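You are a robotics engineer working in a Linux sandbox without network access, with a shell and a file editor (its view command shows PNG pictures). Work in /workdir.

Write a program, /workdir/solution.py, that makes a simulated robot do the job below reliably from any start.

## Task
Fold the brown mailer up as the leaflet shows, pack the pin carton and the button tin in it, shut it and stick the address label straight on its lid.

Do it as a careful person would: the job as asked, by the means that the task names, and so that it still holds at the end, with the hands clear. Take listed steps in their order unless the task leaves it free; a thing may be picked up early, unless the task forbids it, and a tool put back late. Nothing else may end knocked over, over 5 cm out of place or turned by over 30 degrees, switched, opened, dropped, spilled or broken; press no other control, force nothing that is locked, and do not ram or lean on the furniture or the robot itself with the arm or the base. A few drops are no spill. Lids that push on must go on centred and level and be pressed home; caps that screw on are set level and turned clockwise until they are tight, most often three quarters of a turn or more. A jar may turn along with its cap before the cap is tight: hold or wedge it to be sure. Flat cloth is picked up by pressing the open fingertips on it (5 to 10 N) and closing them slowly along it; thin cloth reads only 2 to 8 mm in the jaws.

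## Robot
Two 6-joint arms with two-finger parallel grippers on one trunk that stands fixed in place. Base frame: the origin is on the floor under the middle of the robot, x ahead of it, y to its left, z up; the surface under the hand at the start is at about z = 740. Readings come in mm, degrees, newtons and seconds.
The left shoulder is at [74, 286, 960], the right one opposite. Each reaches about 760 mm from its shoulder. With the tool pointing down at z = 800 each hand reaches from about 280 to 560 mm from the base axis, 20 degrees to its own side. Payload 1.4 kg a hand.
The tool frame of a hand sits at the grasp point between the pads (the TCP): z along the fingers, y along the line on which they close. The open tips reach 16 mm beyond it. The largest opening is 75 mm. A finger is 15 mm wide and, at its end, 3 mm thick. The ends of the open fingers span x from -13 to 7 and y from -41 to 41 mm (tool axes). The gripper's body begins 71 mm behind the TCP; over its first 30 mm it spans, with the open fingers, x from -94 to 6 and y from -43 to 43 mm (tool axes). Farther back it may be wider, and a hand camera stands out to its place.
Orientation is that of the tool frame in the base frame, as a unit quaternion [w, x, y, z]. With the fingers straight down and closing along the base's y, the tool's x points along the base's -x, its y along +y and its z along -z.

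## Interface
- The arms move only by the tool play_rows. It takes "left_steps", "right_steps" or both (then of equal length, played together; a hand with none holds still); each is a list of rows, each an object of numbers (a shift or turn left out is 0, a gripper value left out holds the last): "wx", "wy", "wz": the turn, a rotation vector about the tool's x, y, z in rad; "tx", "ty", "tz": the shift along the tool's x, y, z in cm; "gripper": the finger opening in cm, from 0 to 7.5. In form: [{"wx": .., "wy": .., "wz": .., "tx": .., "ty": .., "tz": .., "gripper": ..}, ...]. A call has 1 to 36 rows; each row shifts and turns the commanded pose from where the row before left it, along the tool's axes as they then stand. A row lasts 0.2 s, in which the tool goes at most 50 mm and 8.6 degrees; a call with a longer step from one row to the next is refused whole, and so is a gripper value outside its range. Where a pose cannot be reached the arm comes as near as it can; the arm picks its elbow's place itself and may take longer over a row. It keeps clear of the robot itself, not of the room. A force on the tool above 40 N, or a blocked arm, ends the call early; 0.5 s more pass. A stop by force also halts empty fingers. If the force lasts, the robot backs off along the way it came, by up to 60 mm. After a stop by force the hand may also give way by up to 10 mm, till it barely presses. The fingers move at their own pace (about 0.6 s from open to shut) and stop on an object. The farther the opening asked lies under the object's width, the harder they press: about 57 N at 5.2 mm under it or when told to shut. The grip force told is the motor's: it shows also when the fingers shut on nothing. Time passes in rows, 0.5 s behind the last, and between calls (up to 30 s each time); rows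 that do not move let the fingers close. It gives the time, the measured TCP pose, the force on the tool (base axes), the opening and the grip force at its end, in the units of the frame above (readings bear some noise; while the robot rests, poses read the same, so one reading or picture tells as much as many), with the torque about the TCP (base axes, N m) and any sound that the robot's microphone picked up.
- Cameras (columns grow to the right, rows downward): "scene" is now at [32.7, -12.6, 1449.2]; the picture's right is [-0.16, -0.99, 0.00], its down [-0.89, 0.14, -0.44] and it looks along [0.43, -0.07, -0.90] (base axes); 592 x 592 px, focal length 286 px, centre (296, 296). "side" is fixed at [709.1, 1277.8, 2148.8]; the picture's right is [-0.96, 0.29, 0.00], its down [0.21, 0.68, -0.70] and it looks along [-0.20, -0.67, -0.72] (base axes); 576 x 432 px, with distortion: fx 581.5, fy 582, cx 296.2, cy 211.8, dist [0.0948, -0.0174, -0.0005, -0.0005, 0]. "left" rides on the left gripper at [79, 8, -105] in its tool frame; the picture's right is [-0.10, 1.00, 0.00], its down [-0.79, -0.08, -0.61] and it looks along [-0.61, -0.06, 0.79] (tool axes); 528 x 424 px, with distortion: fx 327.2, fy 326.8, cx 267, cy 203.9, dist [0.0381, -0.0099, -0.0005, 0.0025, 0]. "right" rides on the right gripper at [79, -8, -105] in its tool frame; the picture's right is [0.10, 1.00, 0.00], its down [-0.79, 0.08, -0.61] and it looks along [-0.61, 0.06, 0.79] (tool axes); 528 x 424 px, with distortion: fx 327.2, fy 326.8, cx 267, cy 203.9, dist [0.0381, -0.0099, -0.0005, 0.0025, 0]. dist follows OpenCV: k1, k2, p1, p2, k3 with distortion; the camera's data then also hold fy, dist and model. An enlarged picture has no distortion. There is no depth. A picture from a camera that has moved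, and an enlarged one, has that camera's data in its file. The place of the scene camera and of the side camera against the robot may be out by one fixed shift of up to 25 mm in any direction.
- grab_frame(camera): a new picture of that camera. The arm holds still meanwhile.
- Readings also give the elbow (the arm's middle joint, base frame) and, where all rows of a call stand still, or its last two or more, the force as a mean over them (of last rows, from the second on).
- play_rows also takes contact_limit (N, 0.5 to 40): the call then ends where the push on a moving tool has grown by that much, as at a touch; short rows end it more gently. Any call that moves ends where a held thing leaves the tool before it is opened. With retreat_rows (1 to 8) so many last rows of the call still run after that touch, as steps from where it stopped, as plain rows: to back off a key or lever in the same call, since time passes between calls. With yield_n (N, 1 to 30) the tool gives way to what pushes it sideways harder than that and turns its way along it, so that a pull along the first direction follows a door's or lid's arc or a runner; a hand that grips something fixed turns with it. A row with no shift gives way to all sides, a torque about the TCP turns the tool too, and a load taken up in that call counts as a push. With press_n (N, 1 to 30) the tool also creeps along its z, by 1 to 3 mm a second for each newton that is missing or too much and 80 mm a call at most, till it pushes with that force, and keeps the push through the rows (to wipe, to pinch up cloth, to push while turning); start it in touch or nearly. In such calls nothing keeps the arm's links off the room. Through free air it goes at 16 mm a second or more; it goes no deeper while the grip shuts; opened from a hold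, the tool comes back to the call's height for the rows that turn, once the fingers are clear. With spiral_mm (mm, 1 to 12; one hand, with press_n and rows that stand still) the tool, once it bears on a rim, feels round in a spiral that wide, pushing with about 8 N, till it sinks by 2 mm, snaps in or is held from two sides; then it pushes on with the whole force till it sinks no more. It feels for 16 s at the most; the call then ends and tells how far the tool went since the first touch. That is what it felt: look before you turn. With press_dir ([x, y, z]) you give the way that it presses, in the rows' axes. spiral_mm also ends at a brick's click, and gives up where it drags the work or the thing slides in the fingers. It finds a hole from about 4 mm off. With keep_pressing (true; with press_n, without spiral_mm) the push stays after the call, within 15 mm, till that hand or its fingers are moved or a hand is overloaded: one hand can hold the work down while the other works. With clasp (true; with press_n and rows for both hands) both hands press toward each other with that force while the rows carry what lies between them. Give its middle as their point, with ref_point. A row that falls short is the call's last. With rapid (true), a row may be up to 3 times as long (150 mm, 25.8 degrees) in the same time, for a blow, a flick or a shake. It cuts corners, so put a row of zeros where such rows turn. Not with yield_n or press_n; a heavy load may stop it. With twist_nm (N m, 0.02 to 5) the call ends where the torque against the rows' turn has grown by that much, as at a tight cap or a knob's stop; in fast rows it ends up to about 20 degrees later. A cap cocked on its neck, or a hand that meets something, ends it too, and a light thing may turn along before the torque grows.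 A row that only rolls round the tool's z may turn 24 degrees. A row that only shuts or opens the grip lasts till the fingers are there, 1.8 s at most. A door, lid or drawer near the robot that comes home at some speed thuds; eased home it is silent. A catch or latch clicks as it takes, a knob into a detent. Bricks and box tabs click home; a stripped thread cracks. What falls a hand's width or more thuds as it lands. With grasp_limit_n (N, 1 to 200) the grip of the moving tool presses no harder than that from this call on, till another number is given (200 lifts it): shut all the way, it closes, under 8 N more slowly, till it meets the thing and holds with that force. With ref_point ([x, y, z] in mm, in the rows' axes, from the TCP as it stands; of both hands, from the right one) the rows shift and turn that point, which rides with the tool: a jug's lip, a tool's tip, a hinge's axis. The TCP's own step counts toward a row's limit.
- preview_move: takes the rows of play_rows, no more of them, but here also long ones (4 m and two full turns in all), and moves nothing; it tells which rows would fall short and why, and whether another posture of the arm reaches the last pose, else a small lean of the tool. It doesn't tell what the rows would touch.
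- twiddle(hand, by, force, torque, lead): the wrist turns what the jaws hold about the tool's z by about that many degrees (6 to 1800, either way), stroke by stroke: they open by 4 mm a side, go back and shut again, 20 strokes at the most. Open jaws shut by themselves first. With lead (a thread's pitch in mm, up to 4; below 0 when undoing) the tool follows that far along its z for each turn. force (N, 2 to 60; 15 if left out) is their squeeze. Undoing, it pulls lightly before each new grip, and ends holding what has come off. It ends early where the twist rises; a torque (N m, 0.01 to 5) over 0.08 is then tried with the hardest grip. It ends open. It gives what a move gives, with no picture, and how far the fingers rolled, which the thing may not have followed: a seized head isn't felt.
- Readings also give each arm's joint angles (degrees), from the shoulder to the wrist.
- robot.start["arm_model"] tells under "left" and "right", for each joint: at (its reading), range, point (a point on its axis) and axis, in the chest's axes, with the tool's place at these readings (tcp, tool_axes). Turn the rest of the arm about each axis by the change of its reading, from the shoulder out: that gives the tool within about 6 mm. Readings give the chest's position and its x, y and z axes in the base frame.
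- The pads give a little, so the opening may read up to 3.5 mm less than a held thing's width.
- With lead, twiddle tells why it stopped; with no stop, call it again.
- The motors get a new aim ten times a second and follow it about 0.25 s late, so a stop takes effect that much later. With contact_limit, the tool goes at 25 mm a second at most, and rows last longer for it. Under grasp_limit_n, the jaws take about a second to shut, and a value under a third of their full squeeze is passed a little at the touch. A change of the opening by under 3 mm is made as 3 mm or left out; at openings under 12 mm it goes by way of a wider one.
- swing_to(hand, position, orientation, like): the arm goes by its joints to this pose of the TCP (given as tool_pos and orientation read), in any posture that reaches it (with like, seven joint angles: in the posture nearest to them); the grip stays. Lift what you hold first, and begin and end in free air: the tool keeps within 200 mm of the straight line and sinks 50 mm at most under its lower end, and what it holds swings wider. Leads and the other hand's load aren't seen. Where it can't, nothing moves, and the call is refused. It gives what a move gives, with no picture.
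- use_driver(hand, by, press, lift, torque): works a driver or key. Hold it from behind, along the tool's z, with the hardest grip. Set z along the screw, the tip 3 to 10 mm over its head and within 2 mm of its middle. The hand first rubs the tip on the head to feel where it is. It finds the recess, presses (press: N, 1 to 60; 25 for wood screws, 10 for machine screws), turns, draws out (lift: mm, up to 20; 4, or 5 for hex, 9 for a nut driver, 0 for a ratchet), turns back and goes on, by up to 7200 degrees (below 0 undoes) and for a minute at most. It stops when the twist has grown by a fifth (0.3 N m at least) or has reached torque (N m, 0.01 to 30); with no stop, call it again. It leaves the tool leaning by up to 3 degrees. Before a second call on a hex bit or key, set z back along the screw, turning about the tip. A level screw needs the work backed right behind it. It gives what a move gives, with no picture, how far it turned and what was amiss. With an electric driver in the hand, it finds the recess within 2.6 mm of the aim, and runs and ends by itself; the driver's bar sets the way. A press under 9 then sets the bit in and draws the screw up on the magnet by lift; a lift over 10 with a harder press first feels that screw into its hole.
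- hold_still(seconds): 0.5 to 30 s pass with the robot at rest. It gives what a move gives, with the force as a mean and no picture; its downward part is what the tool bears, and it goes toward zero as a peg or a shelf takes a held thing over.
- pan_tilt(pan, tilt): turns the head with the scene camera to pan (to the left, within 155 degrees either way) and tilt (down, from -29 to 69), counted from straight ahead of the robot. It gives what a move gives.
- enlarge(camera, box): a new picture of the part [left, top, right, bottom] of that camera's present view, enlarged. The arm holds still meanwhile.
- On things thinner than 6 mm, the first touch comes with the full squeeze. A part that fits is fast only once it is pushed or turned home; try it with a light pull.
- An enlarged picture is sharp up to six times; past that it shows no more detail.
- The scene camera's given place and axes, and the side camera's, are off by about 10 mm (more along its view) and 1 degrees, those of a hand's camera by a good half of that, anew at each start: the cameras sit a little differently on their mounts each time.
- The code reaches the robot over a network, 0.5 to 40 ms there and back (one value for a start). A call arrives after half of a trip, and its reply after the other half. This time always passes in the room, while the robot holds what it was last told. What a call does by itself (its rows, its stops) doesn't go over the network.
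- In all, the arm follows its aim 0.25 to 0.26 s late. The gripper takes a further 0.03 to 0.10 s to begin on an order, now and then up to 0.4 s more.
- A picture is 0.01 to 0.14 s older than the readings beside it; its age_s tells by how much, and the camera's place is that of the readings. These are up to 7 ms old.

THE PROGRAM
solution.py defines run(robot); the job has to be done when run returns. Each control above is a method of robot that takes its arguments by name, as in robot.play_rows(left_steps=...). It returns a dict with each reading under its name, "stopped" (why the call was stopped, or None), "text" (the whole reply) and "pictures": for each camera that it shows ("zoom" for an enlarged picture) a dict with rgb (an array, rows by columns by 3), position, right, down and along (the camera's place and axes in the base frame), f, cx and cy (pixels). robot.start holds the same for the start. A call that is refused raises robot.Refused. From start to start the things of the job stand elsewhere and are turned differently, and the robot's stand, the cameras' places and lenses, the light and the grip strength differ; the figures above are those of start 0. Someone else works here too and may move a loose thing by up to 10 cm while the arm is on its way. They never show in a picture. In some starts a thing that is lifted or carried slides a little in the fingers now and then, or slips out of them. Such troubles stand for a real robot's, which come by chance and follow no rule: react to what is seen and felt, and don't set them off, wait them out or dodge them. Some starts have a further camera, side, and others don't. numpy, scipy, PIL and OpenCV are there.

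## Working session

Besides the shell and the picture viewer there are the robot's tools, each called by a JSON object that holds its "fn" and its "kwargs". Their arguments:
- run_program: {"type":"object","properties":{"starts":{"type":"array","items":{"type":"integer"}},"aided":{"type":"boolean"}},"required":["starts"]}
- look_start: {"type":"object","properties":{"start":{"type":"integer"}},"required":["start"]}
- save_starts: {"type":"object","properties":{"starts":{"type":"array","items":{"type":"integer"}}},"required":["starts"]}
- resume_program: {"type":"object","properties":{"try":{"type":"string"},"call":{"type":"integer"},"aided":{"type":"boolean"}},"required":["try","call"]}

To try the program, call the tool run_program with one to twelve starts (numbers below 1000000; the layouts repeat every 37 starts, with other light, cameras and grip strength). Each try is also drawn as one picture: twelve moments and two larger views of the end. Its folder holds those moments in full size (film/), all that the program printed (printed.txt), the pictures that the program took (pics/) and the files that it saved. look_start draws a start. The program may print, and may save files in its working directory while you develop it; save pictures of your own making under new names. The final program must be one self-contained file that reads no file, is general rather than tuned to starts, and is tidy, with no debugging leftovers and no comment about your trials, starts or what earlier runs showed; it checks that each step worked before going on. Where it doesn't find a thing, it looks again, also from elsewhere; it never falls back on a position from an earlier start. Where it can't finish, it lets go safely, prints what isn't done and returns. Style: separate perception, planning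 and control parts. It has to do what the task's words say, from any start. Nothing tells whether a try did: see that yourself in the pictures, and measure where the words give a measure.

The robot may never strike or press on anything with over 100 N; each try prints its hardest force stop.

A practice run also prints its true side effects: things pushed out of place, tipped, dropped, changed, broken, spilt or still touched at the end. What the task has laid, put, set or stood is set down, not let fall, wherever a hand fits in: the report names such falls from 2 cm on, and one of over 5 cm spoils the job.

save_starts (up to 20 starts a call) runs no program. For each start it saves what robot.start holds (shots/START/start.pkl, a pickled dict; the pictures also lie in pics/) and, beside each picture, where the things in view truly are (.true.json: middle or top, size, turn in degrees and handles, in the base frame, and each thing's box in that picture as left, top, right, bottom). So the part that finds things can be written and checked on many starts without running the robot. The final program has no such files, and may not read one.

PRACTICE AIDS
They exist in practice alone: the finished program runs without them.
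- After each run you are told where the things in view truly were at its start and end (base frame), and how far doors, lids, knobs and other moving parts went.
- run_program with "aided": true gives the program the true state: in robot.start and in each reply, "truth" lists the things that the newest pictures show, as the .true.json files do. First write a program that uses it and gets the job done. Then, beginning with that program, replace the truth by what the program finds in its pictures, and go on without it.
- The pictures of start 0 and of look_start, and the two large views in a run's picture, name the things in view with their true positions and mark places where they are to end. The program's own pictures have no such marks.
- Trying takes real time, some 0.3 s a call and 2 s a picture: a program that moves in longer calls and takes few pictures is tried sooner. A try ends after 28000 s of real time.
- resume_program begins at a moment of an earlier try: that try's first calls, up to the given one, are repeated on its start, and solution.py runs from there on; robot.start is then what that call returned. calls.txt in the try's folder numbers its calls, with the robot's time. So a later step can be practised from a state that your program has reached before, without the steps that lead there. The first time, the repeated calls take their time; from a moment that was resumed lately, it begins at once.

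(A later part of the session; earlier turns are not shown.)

{"fn": "run_program", "kwargs": {"starts": [2,3,4,5,7,28], "aided": true}}

```text
start 2: the program ran to its end; ended at 1950 s after 724 calls; force stops 1, the hardest at 40 N; side effects: none; picture: runs/116_start2/film.png
truly, at the start (base frame, mm): brown mailer middle [505.0, 186.0, 741.0], turned 172.0 degrees; pin carton middle [539.0, 428.0, 748.0], turned -164.0 degrees; brown mailer inside top [505.0, 182.0, 743.0], turned 172.0 degrees; button tin middle [403.0, 462.0, 748.0], turned 144.0 degrees; address label middle [383.0, -162.0, 815.0], turned -94.0 degrees; brown mailer right lid wing middle [379.0, 38.0, 741.0], turned to 0.0 degrees (shut 90.0, open 0.0); brown mailer right inner wall middle [321.0, 213.0, 741.0], turned to -0.0 degrees (shut 90.0, open 0.0); brown mailer right wall top middle [352.0, 209.0, 741.0], turned to -0.0 degrees (shut 90.0, open 0.0); brown mailer right front ear middle [405.0, 284.0, 741.0], turned to -0.0 degrees (shut 90.0, open 0.0); brown mailer right back ear middle [381.0, 122.0, 741.0], turned to 0.0 degrees (shut 90.0, open 0.0); brown mailer right outer wall middle [384.0, 204.0, 741.0], turned to -0.0 degrees (shut 90.0, open 0.0); brown mailer lid middle [481.0, 23.0, 741.0], turned to -0.0 degrees (shut 90.0, open 0.0); brown mailer tuck flap middle [470.0, -53.0, 741.0], turned to -0.0 degrees (shut 90.0, open 0.0); label feeder middle [423.0, -165.0, 777.0], turned -94.0 degrees; brown mailer back wall middle [493.0, 104.0, 741.0], turned to -0.0 degrees (shut 90.0, open 0.0); brown mailer front wall middle [518.0, 268.0, 741.0], turned to 0.0 degrees (shut 90.0, open 0.0)
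truly, at the end (base frame, mm): brown mailer middle [485.0, 34.0, 741.0], turned -92.0 degrees; pin carton middle [487.0, 65.0, 751.0], turned 180.0 degrees; brown mailer inside top [489.0, 33.0, 743.0], turned -92.0 degrees; button tin middle [488.0, -1.0, 751.0], turned 178.0 degrees; address label middle [383.0, -162.0, 815.0], turned -94.0 degrees; brown mailer right lid wing middle [532.0, -70.0, 853.0], turned to 15.5 degrees (shut 90.0, open 0.0); brown mailer tuck flap middle [516.0, 33.0, 910.0], turned to 78.7 degrees (shut 90.0, open 0.0); label feeder middle [423.0, -165.0, 777.0], turned -94.0 degrees; brown mailer left lid wing middle [543.0, 135.0, 853.0], turned to 0.8 degrees (shut 90.0, open 0.0); brown mailer right wall top middle [483.0, -57.0, 800.0], turned to 82.4 degrees (shut 90.0, open 0.0); brown mailer left wall top middle [488.0, 124.0, 800.0], turned to 81.9 degrees (shut 90.0, open 0.0); brown mailer right front ear middle [452.0, -56.0, 769.0], turned to 89.5 degrees (shut 90.0, open 0.0); brown mailer lid middle [540.0, 32.0, 852.0], turned to -1.3 degrees (shut 90.0, open 0.0); brown mailer right outer wall middle [483.0, -60.0, 771.0], turned to 89.6 degrees (shut 90.0, open 0.0); brown mailer right inner wall middle [483.0, -53.0, 772.0], turned to 96.8 degrees (shut 90.0, open 0.0); brown mailer left front ear middle [457.0, 124.0, 769.0], turned to 89.5 degrees (shut 90.0, open 0.0)
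truly, parts that move: brown mailer right lid wing turns from 90 (shut) to 0 (open) degrees: 0 at the start, -0.6 to 20 on the way, 15.5 at the end; brown mailer right inner wall turns from 90 (shut) to 0 (open) degrees: -0 at the start, -0 to 110.8 on the way, 96.8 at the end; brown mailer right wall top turns from 90 (shut) to 0 (open) degrees: -0 at the start, -0.3 to 98.7 on the way, 82.4 at the end; brown mailer right front ear turns from 90 (shut) to 0 (open) degrees: -0 at the start, -9.6 to 144.4 on the way, 89.5 at the end; brown mailer right back ear turns from 90 (shut) to 0 (open) degrees: 0 at the start, -61.5 to 146.5 on the way, 89.5 at the end; brown mailer right outer wall turns from 90 (shut) to 0 (open) degrees: -0 at the start, -0 to 90.4 on the way, 89.6 at the end; brown mailer lid turns from 90 (shut) to 0 (open) degrees: -0 at the start, -4.1 to 3 on the way, -1.3 at the end; brown mailer tuck flap turns from 90 (shut) to 0 (open) degrees: -0 at the start, -0 to 133.1 on the way, 78.7 at the end
cal [504.6 191.6 172.2] [505. 186. 172.] 127
    address label err [3.1 1.3] 0.4 at [ 384. -157.  815.]
    pin carton err [ 3.7 -4.2] 0.9 at [538. 434. 748.]
    button tin err [6.6 1.7] 0.9 at [402. 467. 748.]
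edge [   1.    0. -302.] leaf [848.5 -72.  846.3]
#82 t=160    
  slide to [430. 140. 240.]
#96 t=206 [ 456.  151. -147.]   
  slide to [ 430.  140. -120.]
#110 t=246 [ 437.  147. -125.]   
#126 t=306  back=33  
#145 t=359  front=22  
   ! 157 ['stopped in row 3 (right hand): the force on the tool passed its limit at 40 N (the readings are from after the stop); the commanded pose is now the measured one']
#165 t=410  front=35  
#181 t=452  front=53  
#197 t=491 [ 436.  151. -125.] front=84  
  slide to [510.  60. -70.]
#211 t=525 [512.  65. -71.]   
#228 t=578 [508.  65. -69.] back=48  
  slide to [530.  60. -30.]
#242 t=614 [535.  59. -31.]   
#260 t=678  front=72 back=92 beR=-62 beL=-30  
  slide to [ 510.  220. -130.]
#274 t=718 [ 534.  161. -110.] front=84 back=89 beR=-30  
  slide to [ 510.  180. -120.]
#289 t=750 [ 510.  179. -121.]   
#306 t=798  back=84 beR=52  
#322 t=847  beR=86  
  slide to [490. 140. -90.]
#335 t=884 [494. 138. -91.]   
#349 t=929  feR=52  
#365 t=977  front=79 feR=85  
  slide to [390. 140. -90.]
#381 t=1016 [393. 142. -90.] front=84  
#400 t=1075  back=90 beL=46  
#414 t=1124  back=81 beL=85  
#428 t=1172  front=78 feL=85  
#450 t=1224 [395. 138. -91.] front=84 oL=43  
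#466 t=1272  back=92 beL=88  
   ! 481 ['heard: click, click']
#496 t=1354  front=91 oL=90 tL=82 iL=98 feL=90  
  slide to [550.   0. -80.]
#510 t=1386 [548.  -1. -81.]   
#533 t=1438  oR=35  
  slide to [370. 260. -90.]
#549 t=1483 [371. 261. -91.]   
   ! 566 ['heard: click, click']
#581 t=1566 [367. 264. -92.] oR=90 tR=82 iR=97 beR=90 feR=90  
    button tin err [3.3 2.2] 0.6 at [402. 467. 748.]
    button tin err [-0.8  0.5] 0.2 at [370. 230. 751.]
    pin carton err [ 2.4 -3.5] 0.8 at [538. 434. 748.]
    pin carton err [ 3.5 -1.5] 0.8 at [434. 472. 748.]
    pin carton err [-2.9  0.1] 0.1 at [372. 297. 751.]
#629 t=1698    
#651 t=1754 [361. 269. -92.] tuck=25  
#670 t=1804 [351. 273. -91.] tuck=28  
#688 t=1854 [352. 278. -92.] tuck=79  
  slide to [490.  40. -90.]
#703 t=1896 [492.  42. -90.]   
#724 t=1950 [485.  40. -92.] wR=16  
 " + what)
<run_path>.Trouble: there is no room on the table for folding a wing

real 2630 cpu 90

start 3: the program ran to its end; ended at 2173 s after 831 calls; force stops 0; side effects: none; picture: runs/116_start3/film.png
truly, at the start (base frame, mm): brown mailer middle [434.0, 44.0, 741.0], turned -141.0 degrees; pin carton middle [678.0, 244.0, 748.0], turned 179.0 degrees; brown mailer inside top [437.0, 41.0, 743.0], turned -141.0 degrees; button tin middle [474.0, 254.0, 748.0], turned -91.0 degrees; address label middle [384.0, -452.0, 815.0], turned -70.0 degrees; brown mailer front wall middle [382.0, 109.0, 741.0], turned to 0.0 degrees (shut 90.0, open 0.0); brown mailer left front ear middle [472.0, 179.0, 741.0], turned to -0.0 degrees (shut 90.0, open 0.0); brown mailer right inner wall middle [289.0, -73.0, 741.0], turned to -0.0 degrees (shut 90.0, open 0.0); brown mailer right wall top middle [314.0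, -53.0, 741.0], turned to -0.0 degrees (shut 90.0, open 0.0); brown mailer right outer wall middle [339.0, -32.0, 741.0], turned to -0.0 degrees (shut 90.0, open 0.0); brown mailer right front ear middle [295.0, 37.0, 741.0], turned to -0.0 degrees (shut 90.0, open 0.0); brown mailer right back ear middle [397.0, -90.0, 741.0], turned to 0.0 degrees (shut 90.0, open 0.0); brown mailer left outer wall middle [530.0, 121.0, 741.0], turned to -0.0 degrees (shut 90.0, open 0.0); brown mailer left wall top middle [555.0, 141.0, 741.0], turned to 0.0 degrees (shut 90.0, open 0.0); brown mailer left inner wall middle [580.0, 161.0, 741.0], turned to 0.0 degrees (shut 90.0, open 0.0); brown mailer right lid wing middle [457.0, -149.0, 741.0], turned to 0.0 degrees (shut 90.0, open 0.0)
truly, at the end (base frame, mm): brown mailer middle [403.0, 15.0, 741.0], turned -75.0 degrees; pin carton middle [402.0, 41.0, 751.0], turned -165.0 degrees; brown mailer inside top [407.0, 16.0, 743.0], turned -75.0 degrees; button tin middle [409.0, -38.0, 751.0], turned 5.0 degrees; address label middle [384.0, -452.0, 815.0], turned -70.0 degrees; brown mailer left lid wing middle [424.0, 128.0, 852.0], turned to 1.5 degrees (shut 90.0, open 0.0); brown mailer tuck flap middle [426.0, 21.0, 909.0], turned to 77.0 degrees (shut 90.0, open 0.0); brown mailer right lid wing middle [453.0, -52.0, 852.0], turned to 103.2 degrees (shut 90.0, open 0.0); brown mailer left wall top middle [379.0, 102.0, 800.0], turned to 85.5 degrees (shut 90.0, open 0.0); brown mailer lid middle [452.0, 28.0, 852.0], turned to 1.6 degrees (shut 90.0, open 0.0); brown mailer right wall top middle [427.0, -72.0, 800.0], turned to 81.1 degrees (shut 90.0, open 0.0); brown mailer left outer wall middle [378.0, 105.0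, 771.0], turned to 89.6 degrees (shut 90.0, open 0.0); brown mailer left front ear middle [350.0, 94.0, 769.0], turned to 89.5 degrees (shut 90.0, open 0.0); brown mailer left inner wall middle [380.0, 98.0, 772.0], turned to 94.4 degrees (shut 90.0, open 0.0); brown mailer left back ear middle [408.0, 110.0, 769.0], turned to 89.5 degrees (shut 90.0, open 0.0); brown mailer right front ear middle [397.0, -80.0, 769.0], turned to 89.5 degrees (shut 90.0, open 0.0)
truly, parts that move: brown mailer front wall turns from 90 (shut) to 0 (open) degrees: 0 at the start, 0 to 141.3 on the way, 89.6 at the end; brown mailer left front ear turns from 90 (shut) to 0 (open) degrees: -0 at the start, -10.1 to 144.9 on the way, 89.5 at the end; brown mailer right inner wall turns from 90 (shut) to 0 (open) degrees: -0 at the start, -0 to 111.1 on the way, 98.1 at the end; brown mailer right wall top turns from 90 (shut) to 0 (open) degrees: -0 at the start, -0.3 to 99 on the way, 81.1 at the end; brown mailer right outer wall turns from 90 (shut) to 0 (open) degrees: -0 at the start, -0.2 to 90.4 on the way, 89.6 at the end; brown mailer right front ear turns from 90 (shut) to 0 (open) degrees: -0 at the start, -10.1 to 147.2 on the way, 89.5 at the end; brown mailer right back ear turns from 90 (shut) to 0 (open) degrees: 0 at the start, -69.2 to 144.7 on the way, 89.5 at the end; brown mailer left outer wall turns from 90 (shut) to 0 (open) degrees: -0 at the start, -0.7 to 90.4 on the way, 89.6 at the end
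cal [ 436.1   48.2 -140.7] [ 434.   44. -141.] 130
    address label err [ 3.6 -3.1] -0.2 at [ 389. -448.  815.]
    pin carton err [-3.2  1. ] 0.7 at [679. 250. 748.]
    button tin err [-1.2 -1.6] 0.7 at [475. 258. 748.]
edge [   1.    0. -302.] leaf [800.5 -80.  846.3]
#104 t=216    
  slide to [ 430.  -20. -120.]
#118 t=256 [ 428.   23. -136.]   
#138 t=321  back=12  
#155 t=375  back=32  
#175 t=434  front=20  
   ! 186 ['stopped in row 2 (right hand): the held thing left the tool; the commanded pose is now the measured one']
#195 t=494  front=44  
#209 t=538 [ 427.   27. -134.] front=84  
#226 t=590  back=52  
  slide to [410. -20. -90.]
#241 t=623 [411. -19. -90.]   
#258 t=679 [386. -19. -82.] back=64  
#275 t=736  front=68 back=94 beR=-35 beL=-35  
#291 t=782  back=91 beR=48  
#306 t=829  back=85 beR=85  
#321 t=876  front=74 feR=87  
#338 t=927 [389. -17. -82.] beL=50  
#353 t=976  beL=85  
#368 t=1024  feL=85  
  slide to [410. -20. -90.]
#380 t=1049 [408. -20. -90.] front=84  
#402 t=1100  feR=75 oL=44  
#419 t=1151  back=92 beL=88  
   ! 437 ['heard: click, click']
#451 t=1229 [406. -24. -90.] front=91 oL=90 tL=83 iL=96 feL=90  
#470 t=1278  front=88 oR=45 feR=87  
   ! 486 ['heard: click, click']
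#501 t=1360 [401. -22. -90.] front=91 oR=90 tR=81 iR=98 beR=90 feR=90  
    button tin err [-1.8 -2.3] 0.7 at [475. 258. 748.]
    button tin err [ 0.3 -0.6] -0.3 at [405. -56. 751.]
    pin carton err [-2.3 -0.2] 0.7 at [679. 250. 748.]
    pin carton err [-4.3  0.5] -0.3 at [400.   9. 751.]
#547 t=1477    
#566 t=1527 [394. -26. -91.] tuck=24  
#583 t=1576 [389. -29. -92.] tuck=31  
#602 t=1628  tuck=75  
  slide to [430.   0. -90.]
#617 t=1656 [427.  14. -89.] tuck=63  
#639 t=1715  wR=103  
#657 t=1767 [412.  29. -74.] lid=2  
  slide to [430.   0. -90.]
#672 t=1794 [437.   2. -89.]   
#692 t=1847 [421.  18. -74.] lid=2  
  slide to [430.   0. -90.]
#707 t=1874 [435.   2. -90.] tuck=63  
#725 t=1927 [419.  18. -75.] lid=2  
  slide to [430.   0. -90.]
#740 t=1955 [443.  17. -81.] tuck=77  
#761 t=2010 [422.  29. -66.]   
  slide to [430.   0. -90.]
#775 t=2036 [427.   4. -90.]   
#796 t=2091 [407.  19. -74.]   
  slide to [430.   0. -90.]
#811 t=2119 [425.   1. -90.]   
#831 t=2173 [405.  19. -75.]   
Trouble(what + " did not work")
<run_path>.Trouble: folding a wing did not work

real 2701 cpu 61

start 4: the program ran to its end; ended at 1292 s after 473 calls; force stops 3, the hardest at 55 N; side effects: none; picture: runs/116_start4/film.png
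truly, at the start (base frame, mm): brown mailer middle [403.0, -144.0, 741.0], turned 21.0 degrees; pin carton middle [405.0, 366.0, 748.0], turned 141.0 degrees; brown mailer inside top [401.0, -141.0, 743.0], turned 21.0 degrees; button tin middle [256.0, 284.0, 748.0], turned 147.0 degrees; address label middle [305.0, -378.0, 815.0], turned -91.0 degrees; brown mailer left front ear middle [325.0, -261.0, 741.0], turned to -0.0 degrees (shut 90.0, open 0.0); brown mailer left outer wall middle [288.0, -188.0, 741.0], turned to -0.0 degrees (shut 90.0, open 0.0); brown mailer tuck flap middle [317.0, 82.0, 741.0], turned to -0.0 degrees (shut 90.0, open 0.0); brown mailer left wall top middle [258.0, -199.0, 741.0], turned to 0.0 degrees (shut 90.0, open 0.0); brown mailer front wall middle [432.0, -222.0, 741.0], turned to 0.0 degrees (shut 90.0, open 0.0); brown mailer left inner wall middle [228.0, -210.0, 741.0], turned to 0.0 degrees (shut 90.0, open 0.0); label feeder middle [346.0, -378.0, 777.0], turned -91.0 degrees; brown mailer left back ear middle [268.0, -108.0, 741.0], turned to 0.0 degrees (shut 90.0, open 0.0); brown mailer lid middle [345.0, 10.0, 741.0], turned to -0.0 degrees (shut 90.0, open 0.0); brown mailer back wall middle [373.0, -66.0, 741.0], turned to -0.0 degrees (shut 90.0, open 0.0); brown mailer right lid wing middle [441.0, 47.0, 741.0], turned to 0.0 degrees (shut 90.0, open 0.0)
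truly, at the end (base frame, mm): brown mailer middle [435.0, -4.0, 742.0], turned -81.0 degrees; pin carton middle [405.0, 366.0, 748.0], turned 141.0 degrees; brown mailer inside top [439.0, -4.0, 743.0], turned -81.0 degrees; button tin middle [256.0, 284.0, 748.0], turned 147.0 degrees; address label middle [305.0, -378.0, 815.0], turned -91.0 degrees; brown mailer tuck flap middle [495.0, 5.0, 930.0], turned to -0.1 degrees (shut 90.0, open 0.0); brown mailer left lid wing middle [476.0, 106.0, 853.0], turned to 1.3 degrees (shut 90.0, open 0.0); brown mailer right lid wing middle [509.0, -97.0, 853.0], turned to -1.4 degrees (shut 90.0, open 0.0); brown mailer left wall top middle [421.0, 85.0, 801.0], turned to 73.4 degrees (shut 90.0, open 0.0); brown mailer lid middle [492.0, 5.0, 852.0], turned to -0.7 degrees (shut 90.0, open 0.0); brown mailer right front ear middle [412.0, -119.0, 769.0], turned to 33.9 degrees (shut 90.0, open 0.0); brown mailer left front ear middle [391.0, 80.0, 770.0], turned to 89.5 degrees (shut 90.0, open 0.0); brown mailer right inner wall middle [462.0, -177.0, 768.0], turned to 1.0 degrees (shut 90.0, open 0.0); brown mailer left inner wall middle [422.0, 81.0, 773.0], turned to 105.6 degrees (shut 90.0, open 0.0); brown mailer left outer wall middle [421.0, 88.0, 771.0], turned to 89.7 degrees (shut 90.0, open 0.0); label feeder middle [346.0, -378.0, 777.0], turned -91.0 degrees
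truly, parts that move: brown mailer left front ear turns from 90 (shut) to 0 (open) degrees: -0 at the start, -7.7 to 144.1 on the way, 89.5 at the end; brown mailer left outer wall turns from 90 (shut) to 0 (open) degrees: -0 at the start, -0 to 90.5 on the way, 89.7 at the end; brown mailer tuck flap turns from 90 (shut) to 0 (open) degrees: -0 at the start, -0.2 to -0 on the way, -0.1 at the end; brown mailer left wall top turns from 90 (shut) to 0 (open) degrees: 0 at the start, 0 to 98.9 on the way, 73.4 at the end; brown mailer front wall turns from 90 (shut) to 0 (open) degrees: 0 at the start, 0 to 140.1 on the way, 89.1 at the end; brown mailer left inner wall turns from 90 (shut) to 0 (open) degrees: 0 at the start, 0 to 110.3 on the way, 105.6 at the end; brown mailer left back ear turns from 90 (shut) to 0 (open) degrees: 0 at the start, -55.7 to 144.9 on the way, 89.5 at the end; brown mailer lid turns from 90 (shut) to 0 (open) degrees: -0 at the start, -2.6 to 3.1 on the way, -0.7 at the end
cal [ 395.1 -144.5   20.8] [ 403. -144.   21.] 132
    address label err [ 0.5 -0.3] 1.2 at [ 296. -378.  815.]
    pin carton err [4.4 1.2] 0.2 at [399. 366. 748.]
    button tin err [3.8 1.8] 0.1 at [249. 284. 748.]
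edge [   1.    0. -164.] leaf [ 692.5 -148.   846.3]
#82 t=163    
  slide to [350. -20. -80.]
   ! 87 ['stopped in row 10 (left hand): the force on the tool passed its limit at 52 N (the readings are from after the stop); the commanded pose is now the measured one']
#97 t=203 [ 382. -164.   17.]   
  slide to [350. -20. -80.]
   ! 102 ['stopped in row 20 (left hand): the force on the tool passed its limit at 44 N (the readings are from after the stop); the commanded pose is now the measured one']
#112 t=246 [ 381. -195.    8.]   
  slide to [350. -20. -80.]
   ! 117 ['stopped in row 15 (left hand): the force on the tool passed its limit at 55 N (the readings are from after the stop); the commanded pose is now the measured one']
#127 t=288 [ 386. -198.    5.]   
  slide to [350. -20. -80.]
#142 t=337 [342. -46. -63.]   
  slide to [350.  20. -70.]
#156 t=378 [335.  -8. -66.]   
#176 t=445 [332.  -7. -68.] back=32  
   ! 186 ['stopped in row 6 (left hand): the held thing left the tool; the commanded pose is now the measured one']
#196 t=507  front=27  
#213 t=558  front=58  
#226 t=593 [323.  -9. -70.] front=83  
#243 t=648  back=51  
#260 t=705  front=76 back=91 beR=-27 beL=-27  
#277 t=757  back=85 beR=29  
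#292 t=806  back=80 beR=83  
#309 t=856  feR=87  
#323 t=903  back=86 beL=50  
#340 t=952  back=82 beL=85  
  slide to [430.   0. -90.]
#356 t=991 [431.  -1. -89.] front=83  
#373 t=1041  front=76 feL=85  
#393 t=1092 [430.  -3. -90.] front=83 oL=45  
#410 t=1142  back=92 beL=88  
   ! 424 ['heard: click, click']
#438 t=1216 [424.  -3. -94.] front=91 back=88 feR=33 oL=90 tL=81 iL=98 feL=90  
  slide to [430.   0. -80.]
#452 t=1241 [431.  -2. -80.]   
#473 t=1292 [427.  -5. -81.] tR=47 tL=73 iL=106  
 " + what)
<run_path>.Trouble: there is no room on the table for closing a side

real 1716 cpu 98

start 5: the program ran to its end; ended at 192 s after 87 calls; force stops 0; side effects: pc box left back ear is still touched; picture: runs/116_start5/film.png
truly, at the start (base frame, mm): brown mailer middle [369.0, -107.0, 741.0], turned 35.0 degrees; pin carton middle [554.0, 244.0, 748.0], turned 91.0 degrees; brown mailer inside top [367.0, -103.0, 743.0], turned 35.0 degrees; button tin middle [244.0, 253.0, 748.0], turned -19.0 degrees; address label middle [395.0, -363.0, 815.0], turned -81.0 degrees; brown mailer front wall middle [417.0, -174.0, 741.0], turned to 0.0 degrees (shut 90.0, open 0.0); brown mailer right lid wing middle [358.0, 88.0, 741.0], turned to 0.0 degrees (shut 90.0, open 0.0); brown mailer left front ear middle [324.0, -239.0, 741.0], turned to -0.0 degrees (shut 90.0, open 0.0); brown mailer tuck flap middle [229.0, 91.0, 741.0], turned to -0.0 degrees (shut 90.0, open 0.0); brown mailer left outer wall middle [269.0, -177.0, 741.0], turned to -0.0 degrees (shut 90.0, open 0.0); brown mailer lid middle [274.0, 28.0, 741.0], turned to -0.0 degrees (shut 90.0, open 0.0); brown mailer left wall top middle [243.0, -196.0, 741.0], turned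 to 0.0 degrees (shut 90.0, open 0.0); label feeder middle [435.0, -356.0, 777.0], turned -81.0 degrees; brown mailer right back ear middle [415.0, 26.0, 741.0], turned to 0.0 degrees (shut 90.0, open 0.0); brown mailer left inner wall middle [217.0, -215.0, 741.0], turned to 0.0 degrees (shut 90.0, open 0.0); brown mailer right front ear middle [509.0, -107.0, 741.0], turned to -0.0 degrees (shut 90.0, open 0.0)
truly, at the end (base frame, mm): brown mailer middle [369.0, -107.0, 742.0], turned 35.0 degrees; pin carton middle [554.0, 244.0, 748.0], turned 91.0 degrees; brown mailer inside top [367.0, -103.0, 743.0], turned 35.0 degrees; button tin middle [244.0, 253.0, 748.0], turned -19.0 degrees; address label middle [395.0, -363.0, 815.0], turned -81.0 degrees; brown mailer left back ear middle [229.0, -106.0, 741.0], turned to -0.0 degrees (shut 90.0, open 0.0); brown mailer left outer wall middle [269.0, -177.0, 742.0], turned to 0.0 degrees (shut 90.0, open 0.0); brown mailer left lid wing middle [190.0, -32.0, 741.0], turned to 0.0 degrees (shut 90.0, open 0.0); brown mailer left wall top middle [243.0, -196.0, 742.0], turned to -0.0 degrees (shut 90.0, open 0.0); brown mailer back wall middle [321.0, -39.0, 741.0], turned to -0.0 degrees (shut 90.0, open 0.0); brown mailer left inner wall middle [217.0, -215.0, 742.0], turned to -0.0 degrees (shut 90.0, open 0.0); brown mailer lid middle [274.0, 28.0, 741.0], turned to 0.0 degrees (shut 90.0, open 0.0); brown mailer right front ear middle [509.0, -108.0, 742.0], turned to -0.0 degrees (shut 90.0, open 0.0); brown mailer left front ear middle [324.0, -239.0, 742.0], turned to -0.0 degrees (shut 90.0, open 0.0); brown mailer front wall middle [417.0, -174.0, 742.0], turned to -0.0 degrees (shut 90.0, open 0.0);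 brown mailer right outer wall middle [469.0, -36.0, 742.0], turned to -0.0 degrees (shut 90.0, open 0.0)
truly, parts that move: brown mailer front wall turns from 90 (shut) to 0 (open) degrees: 0 at the start, 0 to 0 on the way, -0 at the end; brown mailer right lid wing turns from 90 (shut) to 0 (open) degrees: 0 at the start, 0 to 0 on the way, 0 at the end; brown mailer left front ear turns from 90 (shut) to 0 (open) degrees: -0 at the start, -0 to -0 on the way, -0 at the end; brown mailer tuck flap turns from 90 (shut) to 0 (open) degrees: -0 at the start, -0 to -0 on the way, -0 at the end; brown mailer left outer wall turns from 90 (shut) to 0 (open) degrees: -0 at the start, -0 to -0 on the way, 0 at the end; brown mailer lid turns from 90 (shut) to 0 (open) degrees: -0 at the start, -0 to -0 on the way, 0 at the end; brown mailer left wall top turns from 90 (shut) to 0 (open) degrees: 0 at the start, 0 to 0 on the way, -0 at the end; brown mailer right back ear turns from 90 (shut) to 0 (open) degrees: 0 at the start, 0 to 0 on the way, 0 at the end
cal [ 364.6 -104.    35.6] [ 369. -107.   35.] 135
    address label err [ 0.5 -2.1] -0.7 at [ 393. -360.  815.]
    pin carton err [0.7 1.1] -0.2 at [546. 249. 748.]
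    button tin err [-0.3  0.3] -1.5 at [236. 255. 748.]
edge [   1.    -0.1 -128. ] leaf [ 604.5 -344.   846.3]
#81 t=168    
  slide to [350. -40. -80.]
   ! 84 ['right hand out of reach, approached as far as the arm can: row 20 (row 20: the arm would meet the other arm; short by 7.0 mm and 0.0 degrees)']
   ! 86 ['right hand out of reach, approached as far as the arm can: row 10 (row 10: the arm would meet the other arm; short by 8.0 mm and 0.0 degrees)']
(f"the {arm.hand} arm is blocked")
<run_path>.Trouble: the right arm is blocked

real 168 cpu 14

start 7: the program ran to its end; ended at 193 s after 91 calls; force stops 0; side effects: none; picture: runs/116_start7/film.png
truly, at the start (base frame, mm): brown mailer middle [553.0, 143.0, 741.0], turned 137.0 degrees; pin carton middle [664.0, 452.0, 748.0], turned 70.0 degrees; brown mailer inside top [550.0, 140.0, 743.0], turned 137.0 degrees; button tin middle [366.0, 320.0, 748.0], turned -101.0 degrees; address label middle [408.0, -220.0, 815.0], turned -106.0 degrees; brown mailer tuck flap middle [388.0, -34.0, 741.0], turned to -0.0 degrees (shut 90.0, open 0.0); brown mailer right inner wall middle [417.0, 270.0, 741.0], turned to 0.0 degrees (shut 90.0, open 0.0); brown mailer right lid wing middle [365.0, 93.0, 741.0], turned to 0.0 degrees (shut 90.0, open 0.0); brown mailer right wall top middle [440.0, 249.0, 741.0], turned to 0.0 degrees (shut 90.0, open 0.0); brown mailer lid middle [441.0, 23.0, 741.0], turned to -0.0 degrees (shut 90.0, open 0.0); brown mailer right outer wall middle [463.0, 227.0, 741.0], turned to -0.0 degrees (shut 90.0, open 0.0); brown mailer right back ear middle [414.0, 161.0, 741.0], turned to 0.0 degrees (shut 90.0, open 0.0); label feeder middle [447.0,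 -231.0, 777.0], turned -106.0 degrees; brown mailer right front ear middle [526.0, 281.0, 741.0], turned to -0.0 degrees (shut 90.0, open 0.0); brown mailer left lid wing middle [516.0, -48.0, 741.0], turned to 0.0 degrees (shut 90.0, open 0.0); brown mailer back wall middle [497.0, 82.0, 741.0], turned to -0.0 degrees (shut 90.0, open 0.0)
truly, at the end (base frame, mm): brown mailer middle [553.0, 143.0, 741.0], turned 137.0 degrees; pin carton middle [664.0, 452.0, 748.0], turned 70.0 degrees; brown mailer inside top [550.0, 140.0, 743.0], turned 137.0 degrees; button tin middle [366.0, 320.0, 748.0], turned -101.0 degrees; address label middle [408.0, -220.0, 815.0], turned -106.0 degrees; label feeder middle [447.0, -231.0, 777.0], turned -106.0 degrees; brown mailer right front ear middle [526.0, 281.0, 741.0], turned to -0.0 degrees (shut 90.0, open 0.0); brown mailer right inner wall middle [417.0, 270.0, 741.0], turned to 0.0 degrees (shut 90.0, open 0.0); brown mailer right wall top middle [440.0, 249.0, 741.0], turned to 0.0 degrees (shut 90.0, open 0.0); brown mailer right outer wall middle [463.0, 227.0, 741.0], turned to -0.0 degrees (shut 90.0, open 0.0); brown mailer front wall middle [610.0, 204.0, 741.0], turned to 0.0 degrees (shut 90.0, open 0.0); brown mailer left lid wing middle [516.0, -48.0, 741.0], turned to 0.0 degrees (shut 90.0, open 0.0); brown mailer right back ear middle [414.0, 161.0, 741.0], turned to 0.0 degrees (shut 90.0, open 0.0); brown mailer tuck flap middle [388.0, -34.0, 741.0], turned to -0.0 degrees (shut 90.0, open 0.0)
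truly, parts that move: brown mailer tuck flap turns from 90 (shut) to 0 (open) degrees: -0 at the start, -0 to -0 on the way, -0 at the end; brown mailer right inner wall turns from 90 (shut) to 0 (open) degrees: 0 at the start, 0 to 0 on the way, 0 at the end; brown mailer right lid wing turns from 90 (shut) to 0 (open) degrees: 0 at the start, 0 to 0 on the way, 0 at the end; brown mailer right wall top turns from 90 (shut) to 0 (open) degrees: 0 at the start, 0 to 0 on the way, 0 at the end; brown mailer lid turns from 90 (shut) to 0 (open) degrees: -0 at the start, -0 to -0 on the way, -0 at the end; brown mailer right outer wall turns from 90 (shut) to 0 (open) degrees: -0 at the start, -0 to -0 on the way, -0 at the end; brown mailer right back ear turns from 90 (shut) to 0 (open) degrees: 0 at the start, 0 to 0 on the way, 0 at the end; brown mailer right front ear turns from 90 (shut) to 0 (open) degrees: -0 at the start, -0 to -0 on the way, -0 at the end
cal [547.  143.6 137.4] [553. 143. 137.] 128
    address label err [ 4.3 -4.4] -0.1 at [ 405. -220.  815.]
{name} is not to be seen")
<run_path>.Trouble: the pin carton is not to be seen

real 148 cpu 8

start 28: the program ran to its end; ended at 1880 s after 716 calls; force stops 0; side effects: none; picture: runs/116_start28/film.png
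truly, at the start (base frame, mm): brown mailer middle [403.0, -1.0, 741.0], turned -98.0 degrees; pin carton middle [676.0, 223.0, 748.0], turned -140.0 degrees; brown mailer inside top [406.0, -2.0, 743.0], turned -98.0 degrees; button tin middle [388.0, 336.0, 748.0], turned 18.0 degrees; address label middle [608.0, -337.0, 815.0], turned -78.0 degrees; brown mailer right front ear middle [307.0, -103.0, 741.0], turned to -0.0 degrees (shut 90.0, open 0.0); brown mailer left front ear middle [337.0, 122.0, 741.0], turned to -0.0 degrees (shut 90.0, open 0.0); brown mailer right outer wall middle [386.0, -123.0, 741.0], turned to -0.0 degrees (shut 90.0, open 0.0); brown mailer left wall top middle [423.0, 152.0, 741.0], turned to 0.0 degrees (shut 90.0, open 0.0); brown mailer left inner wall middle [427.0, 184.0, 741.0], turned to 0.0 degrees (shut 90.0, open 0.0); brown mailer left outer wall middle [419.0, 120.0, 741.0], turned to -0.0 degrees (shut 90.0, open 0.0); brown mailer right wall top middle [382.0, -155.0, 741.0], turned to 0.0 degrees (shut 90.0, open 0.0); brown mailer front wall middle [321.0, 10.0, 741.0], turned to -0.0 degrees (shut 90.0, open 0.0); brown mailer right inner wall middle [378.0, -186.0, 741.0], turned to 0.0 degrees (shut 90.0, open 0.0); brown mailer right back ear middle [468.0, -125.0, 741.0], turned to 0.0 degrees (shut 90.0, open 0.0); brown mailer left back ear middle [498.0, 101.0, 741.0], turned to 0.0 degrees (shut 90.0, open 0.0)
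truly, at the end (base frame, mm): brown mailer middle [375.0, 30.0, 741.0], turned -56.0 degrees; pin carton middle [365.0, 54.0, 751.0], turned -144.0 degrees; brown mailer inside top [378.0, 32.0, 743.0], turned -56.0 degrees; button tin middle [395.0, -16.0, 751.0], turned 29.0 degrees; address label middle [608.0, -337.0, 815.0], turned -78.0 degrees; brown mailer left lid wing middle [359.0, 144.0, 852.0], turned to 1.5 degrees (shut 90.0, open 0.0); brown mailer tuck flap middle [394.0, 43.0, 910.0], turned to 73.8 degrees (shut 90.0, open 0.0); brown mailer left wall top middle [324.0, 105.0, 800.0], turned to 82.1 degrees (shut 90.0, open 0.0); brown mailer lid middle [417.0, 58.0, 852.0], turned to 1.5 degrees (shut 90.0, open 0.0); brown mailer right lid wing middle [443.0, -17.0, 852.0], turned to 103.2 degrees (shut 90.0, open 0.0); brown mailer left outer wall middle [322.0, 107.0, 771.0], turned to 89.6 degrees (shut 90.0, open 0.0); brown mailer left back ear middle [349.0, 121.0, 769.0], turned to 89.5 degrees (shut 90.0, open 0.0); brown mailer left inner wall middle [326.0, 102.0, 772.0], turned to 97.1 degrees (shut 90.0, open 0.0); brown mailer left front ear middle [299.0, 88.0, 769.0], turned to 89.5 degrees (shut 90.0, open 0.0); brown mailer right wall top middle [425.0, -45.0, 800.0], turned to 81.7 degrees (shut 90.0, open 0.0); brown mailer right front ear middle [400.0, -62.0, 769.0], turned to 89.5 degrees (shut 90.0, open 0.0)
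truly, parts that move: brown mailer right front ear turns from 90 (shut) to 0 (open) degrees: -0 at the start, -0.2 to 140.1 on the way, 89.5 at the end; brown mailer left front ear turns from 90 (shut) to 0 (open) degrees: -0 at the start, -0.2 to 144.1 on the way, 89.5 at the end; brown mailer right outer wall turns from 90 (shut) to 0 (open) degrees: -0 at the start, -0.1 to 90.4 on the way, 89.6 at the end; brown mailer left wall top turns from 90 (shut) to 0 (open) degrees: 0 at the start, -0.4 to 98.8 on the way, 82.1 at the end; brown mailer left inner wall turns from 90 (shut) to 0 (open) degrees: 0 at the start, 0 to 111.6 on the way, 97.1 at the end; brown mailer left outer wall turns from 90 (shut) to 0 (open) degrees: -0 at the start, -0 to 90.4 on the way, 89.6 at the end; brown mailer right wall top turns from 90 (shut) to 0 (open) degrees: 0 at the start, 0 to 99 on the way, 81.7 at the end; brown mailer front wall turns from 90 (shut) to 0 (open) degrees: -0 at the start, -0 to 134.3 on the way, 89.5 at the end
cal [404.3  -5.3 -97.6] [403.  -1. -98.] 127
    address label err [ 2.8 -2.2] -0.1 at [ 612. -340.  815.]
    pin carton err [-3.1  5.5] -1.0 at [676. 221. 748.]
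    button tin err [ 4.  -0.1] -0.3 at [387. 332. 748.]
edge [   1.   -0. -296.] leaf [ 824.5 -140.   846.3]
#82 t=161    
#99 t=216 [400.  -7. -98.] back=33  
#116 t=267  front=19  
#133 t=318  front=36  
#151 t=366  front=54  
#165 t=402 [396.  -8. -96.] front=79  
  slide to [370. -20. -90.]
#179 t=436 [374. -20. -90.]   
#193 t=484  back=50  
  slide to [370.  20. -90.]
#208 t=514 [371.  16. -90.]   
#223 t=567  front=69 back=93 beR=-31 beL=-31  
#240 t=619  back=81 beR=85  
  slide to [430.   0. -90.]
#254 t=649 [430.  -2. -89.] front=79  
#268 t=696  front=74 feR=82  
  slide to [430.   0. -80.]
#283 t=724 [433.   1. -80.] front=80  
#299 t=775  beL=50  
#316 t=825  back=78 beL=82  
#333 t=877  front=72 feL=85  
#357 t=931 [435.  -2. -79.] front=80 oL=43  
#372 t=981  back=92 beL=88  
   ! 388 ['heard: click, click']
#402 t=1055  front=90 back=89 feR=71 oL=90 tL=82 iL=98 feL=90  
#424 t=1106  front=87 oR=44 feR=83  
   ! 436 ['heard: click, click']
#450 t=1179  oR=90 tR=82 iR=98 beR=90 feR=90  
    button tin err [3.1 0.1] -0.3 at [387. 332. 748.]
    button tin err [1.4 0.5] -0.4 at [444. -33. 751.]
    pin carton err [-2.7  6.2] -1.0 at [676. 221. 748.]
    pin carton err [-3.4  3.3] -0.2 at [522. 220. 748.]
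    pin carton err [-3.3  1.2] -0.3 at [425.  31. 751.]
#494 t=1310    
#514 t=1361 [426.  -4. -79.] tuck=28  
#536 t=1414  tuck=74  
  slide to [410.   0. -90.]
#548 t=1437 [410.  -0. -90.]   
#570 t=1497  wR=103  
#589 t=1550 [391.  16. -73.]   
#610 t=1607 [365.  22. -56.]   
  slide to [430.   0. -90.]
#624 t=1635 [427.   1. -90.]   
#643 t=1688 [405.  17. -74.]   
#663 t=1744 [377.  29. -56.]   
  slide to [430.   0. -90.]
#676 t=1771 [425.  -2. -90.]   
#697 t=1826 [402.  15. -74.]   
#716 t=1880 [376.  26. -56.]   
Trouble(what + " did not work")
<run_path>.Trouble: folding a wing did not work

real 2346 cpu 52
```

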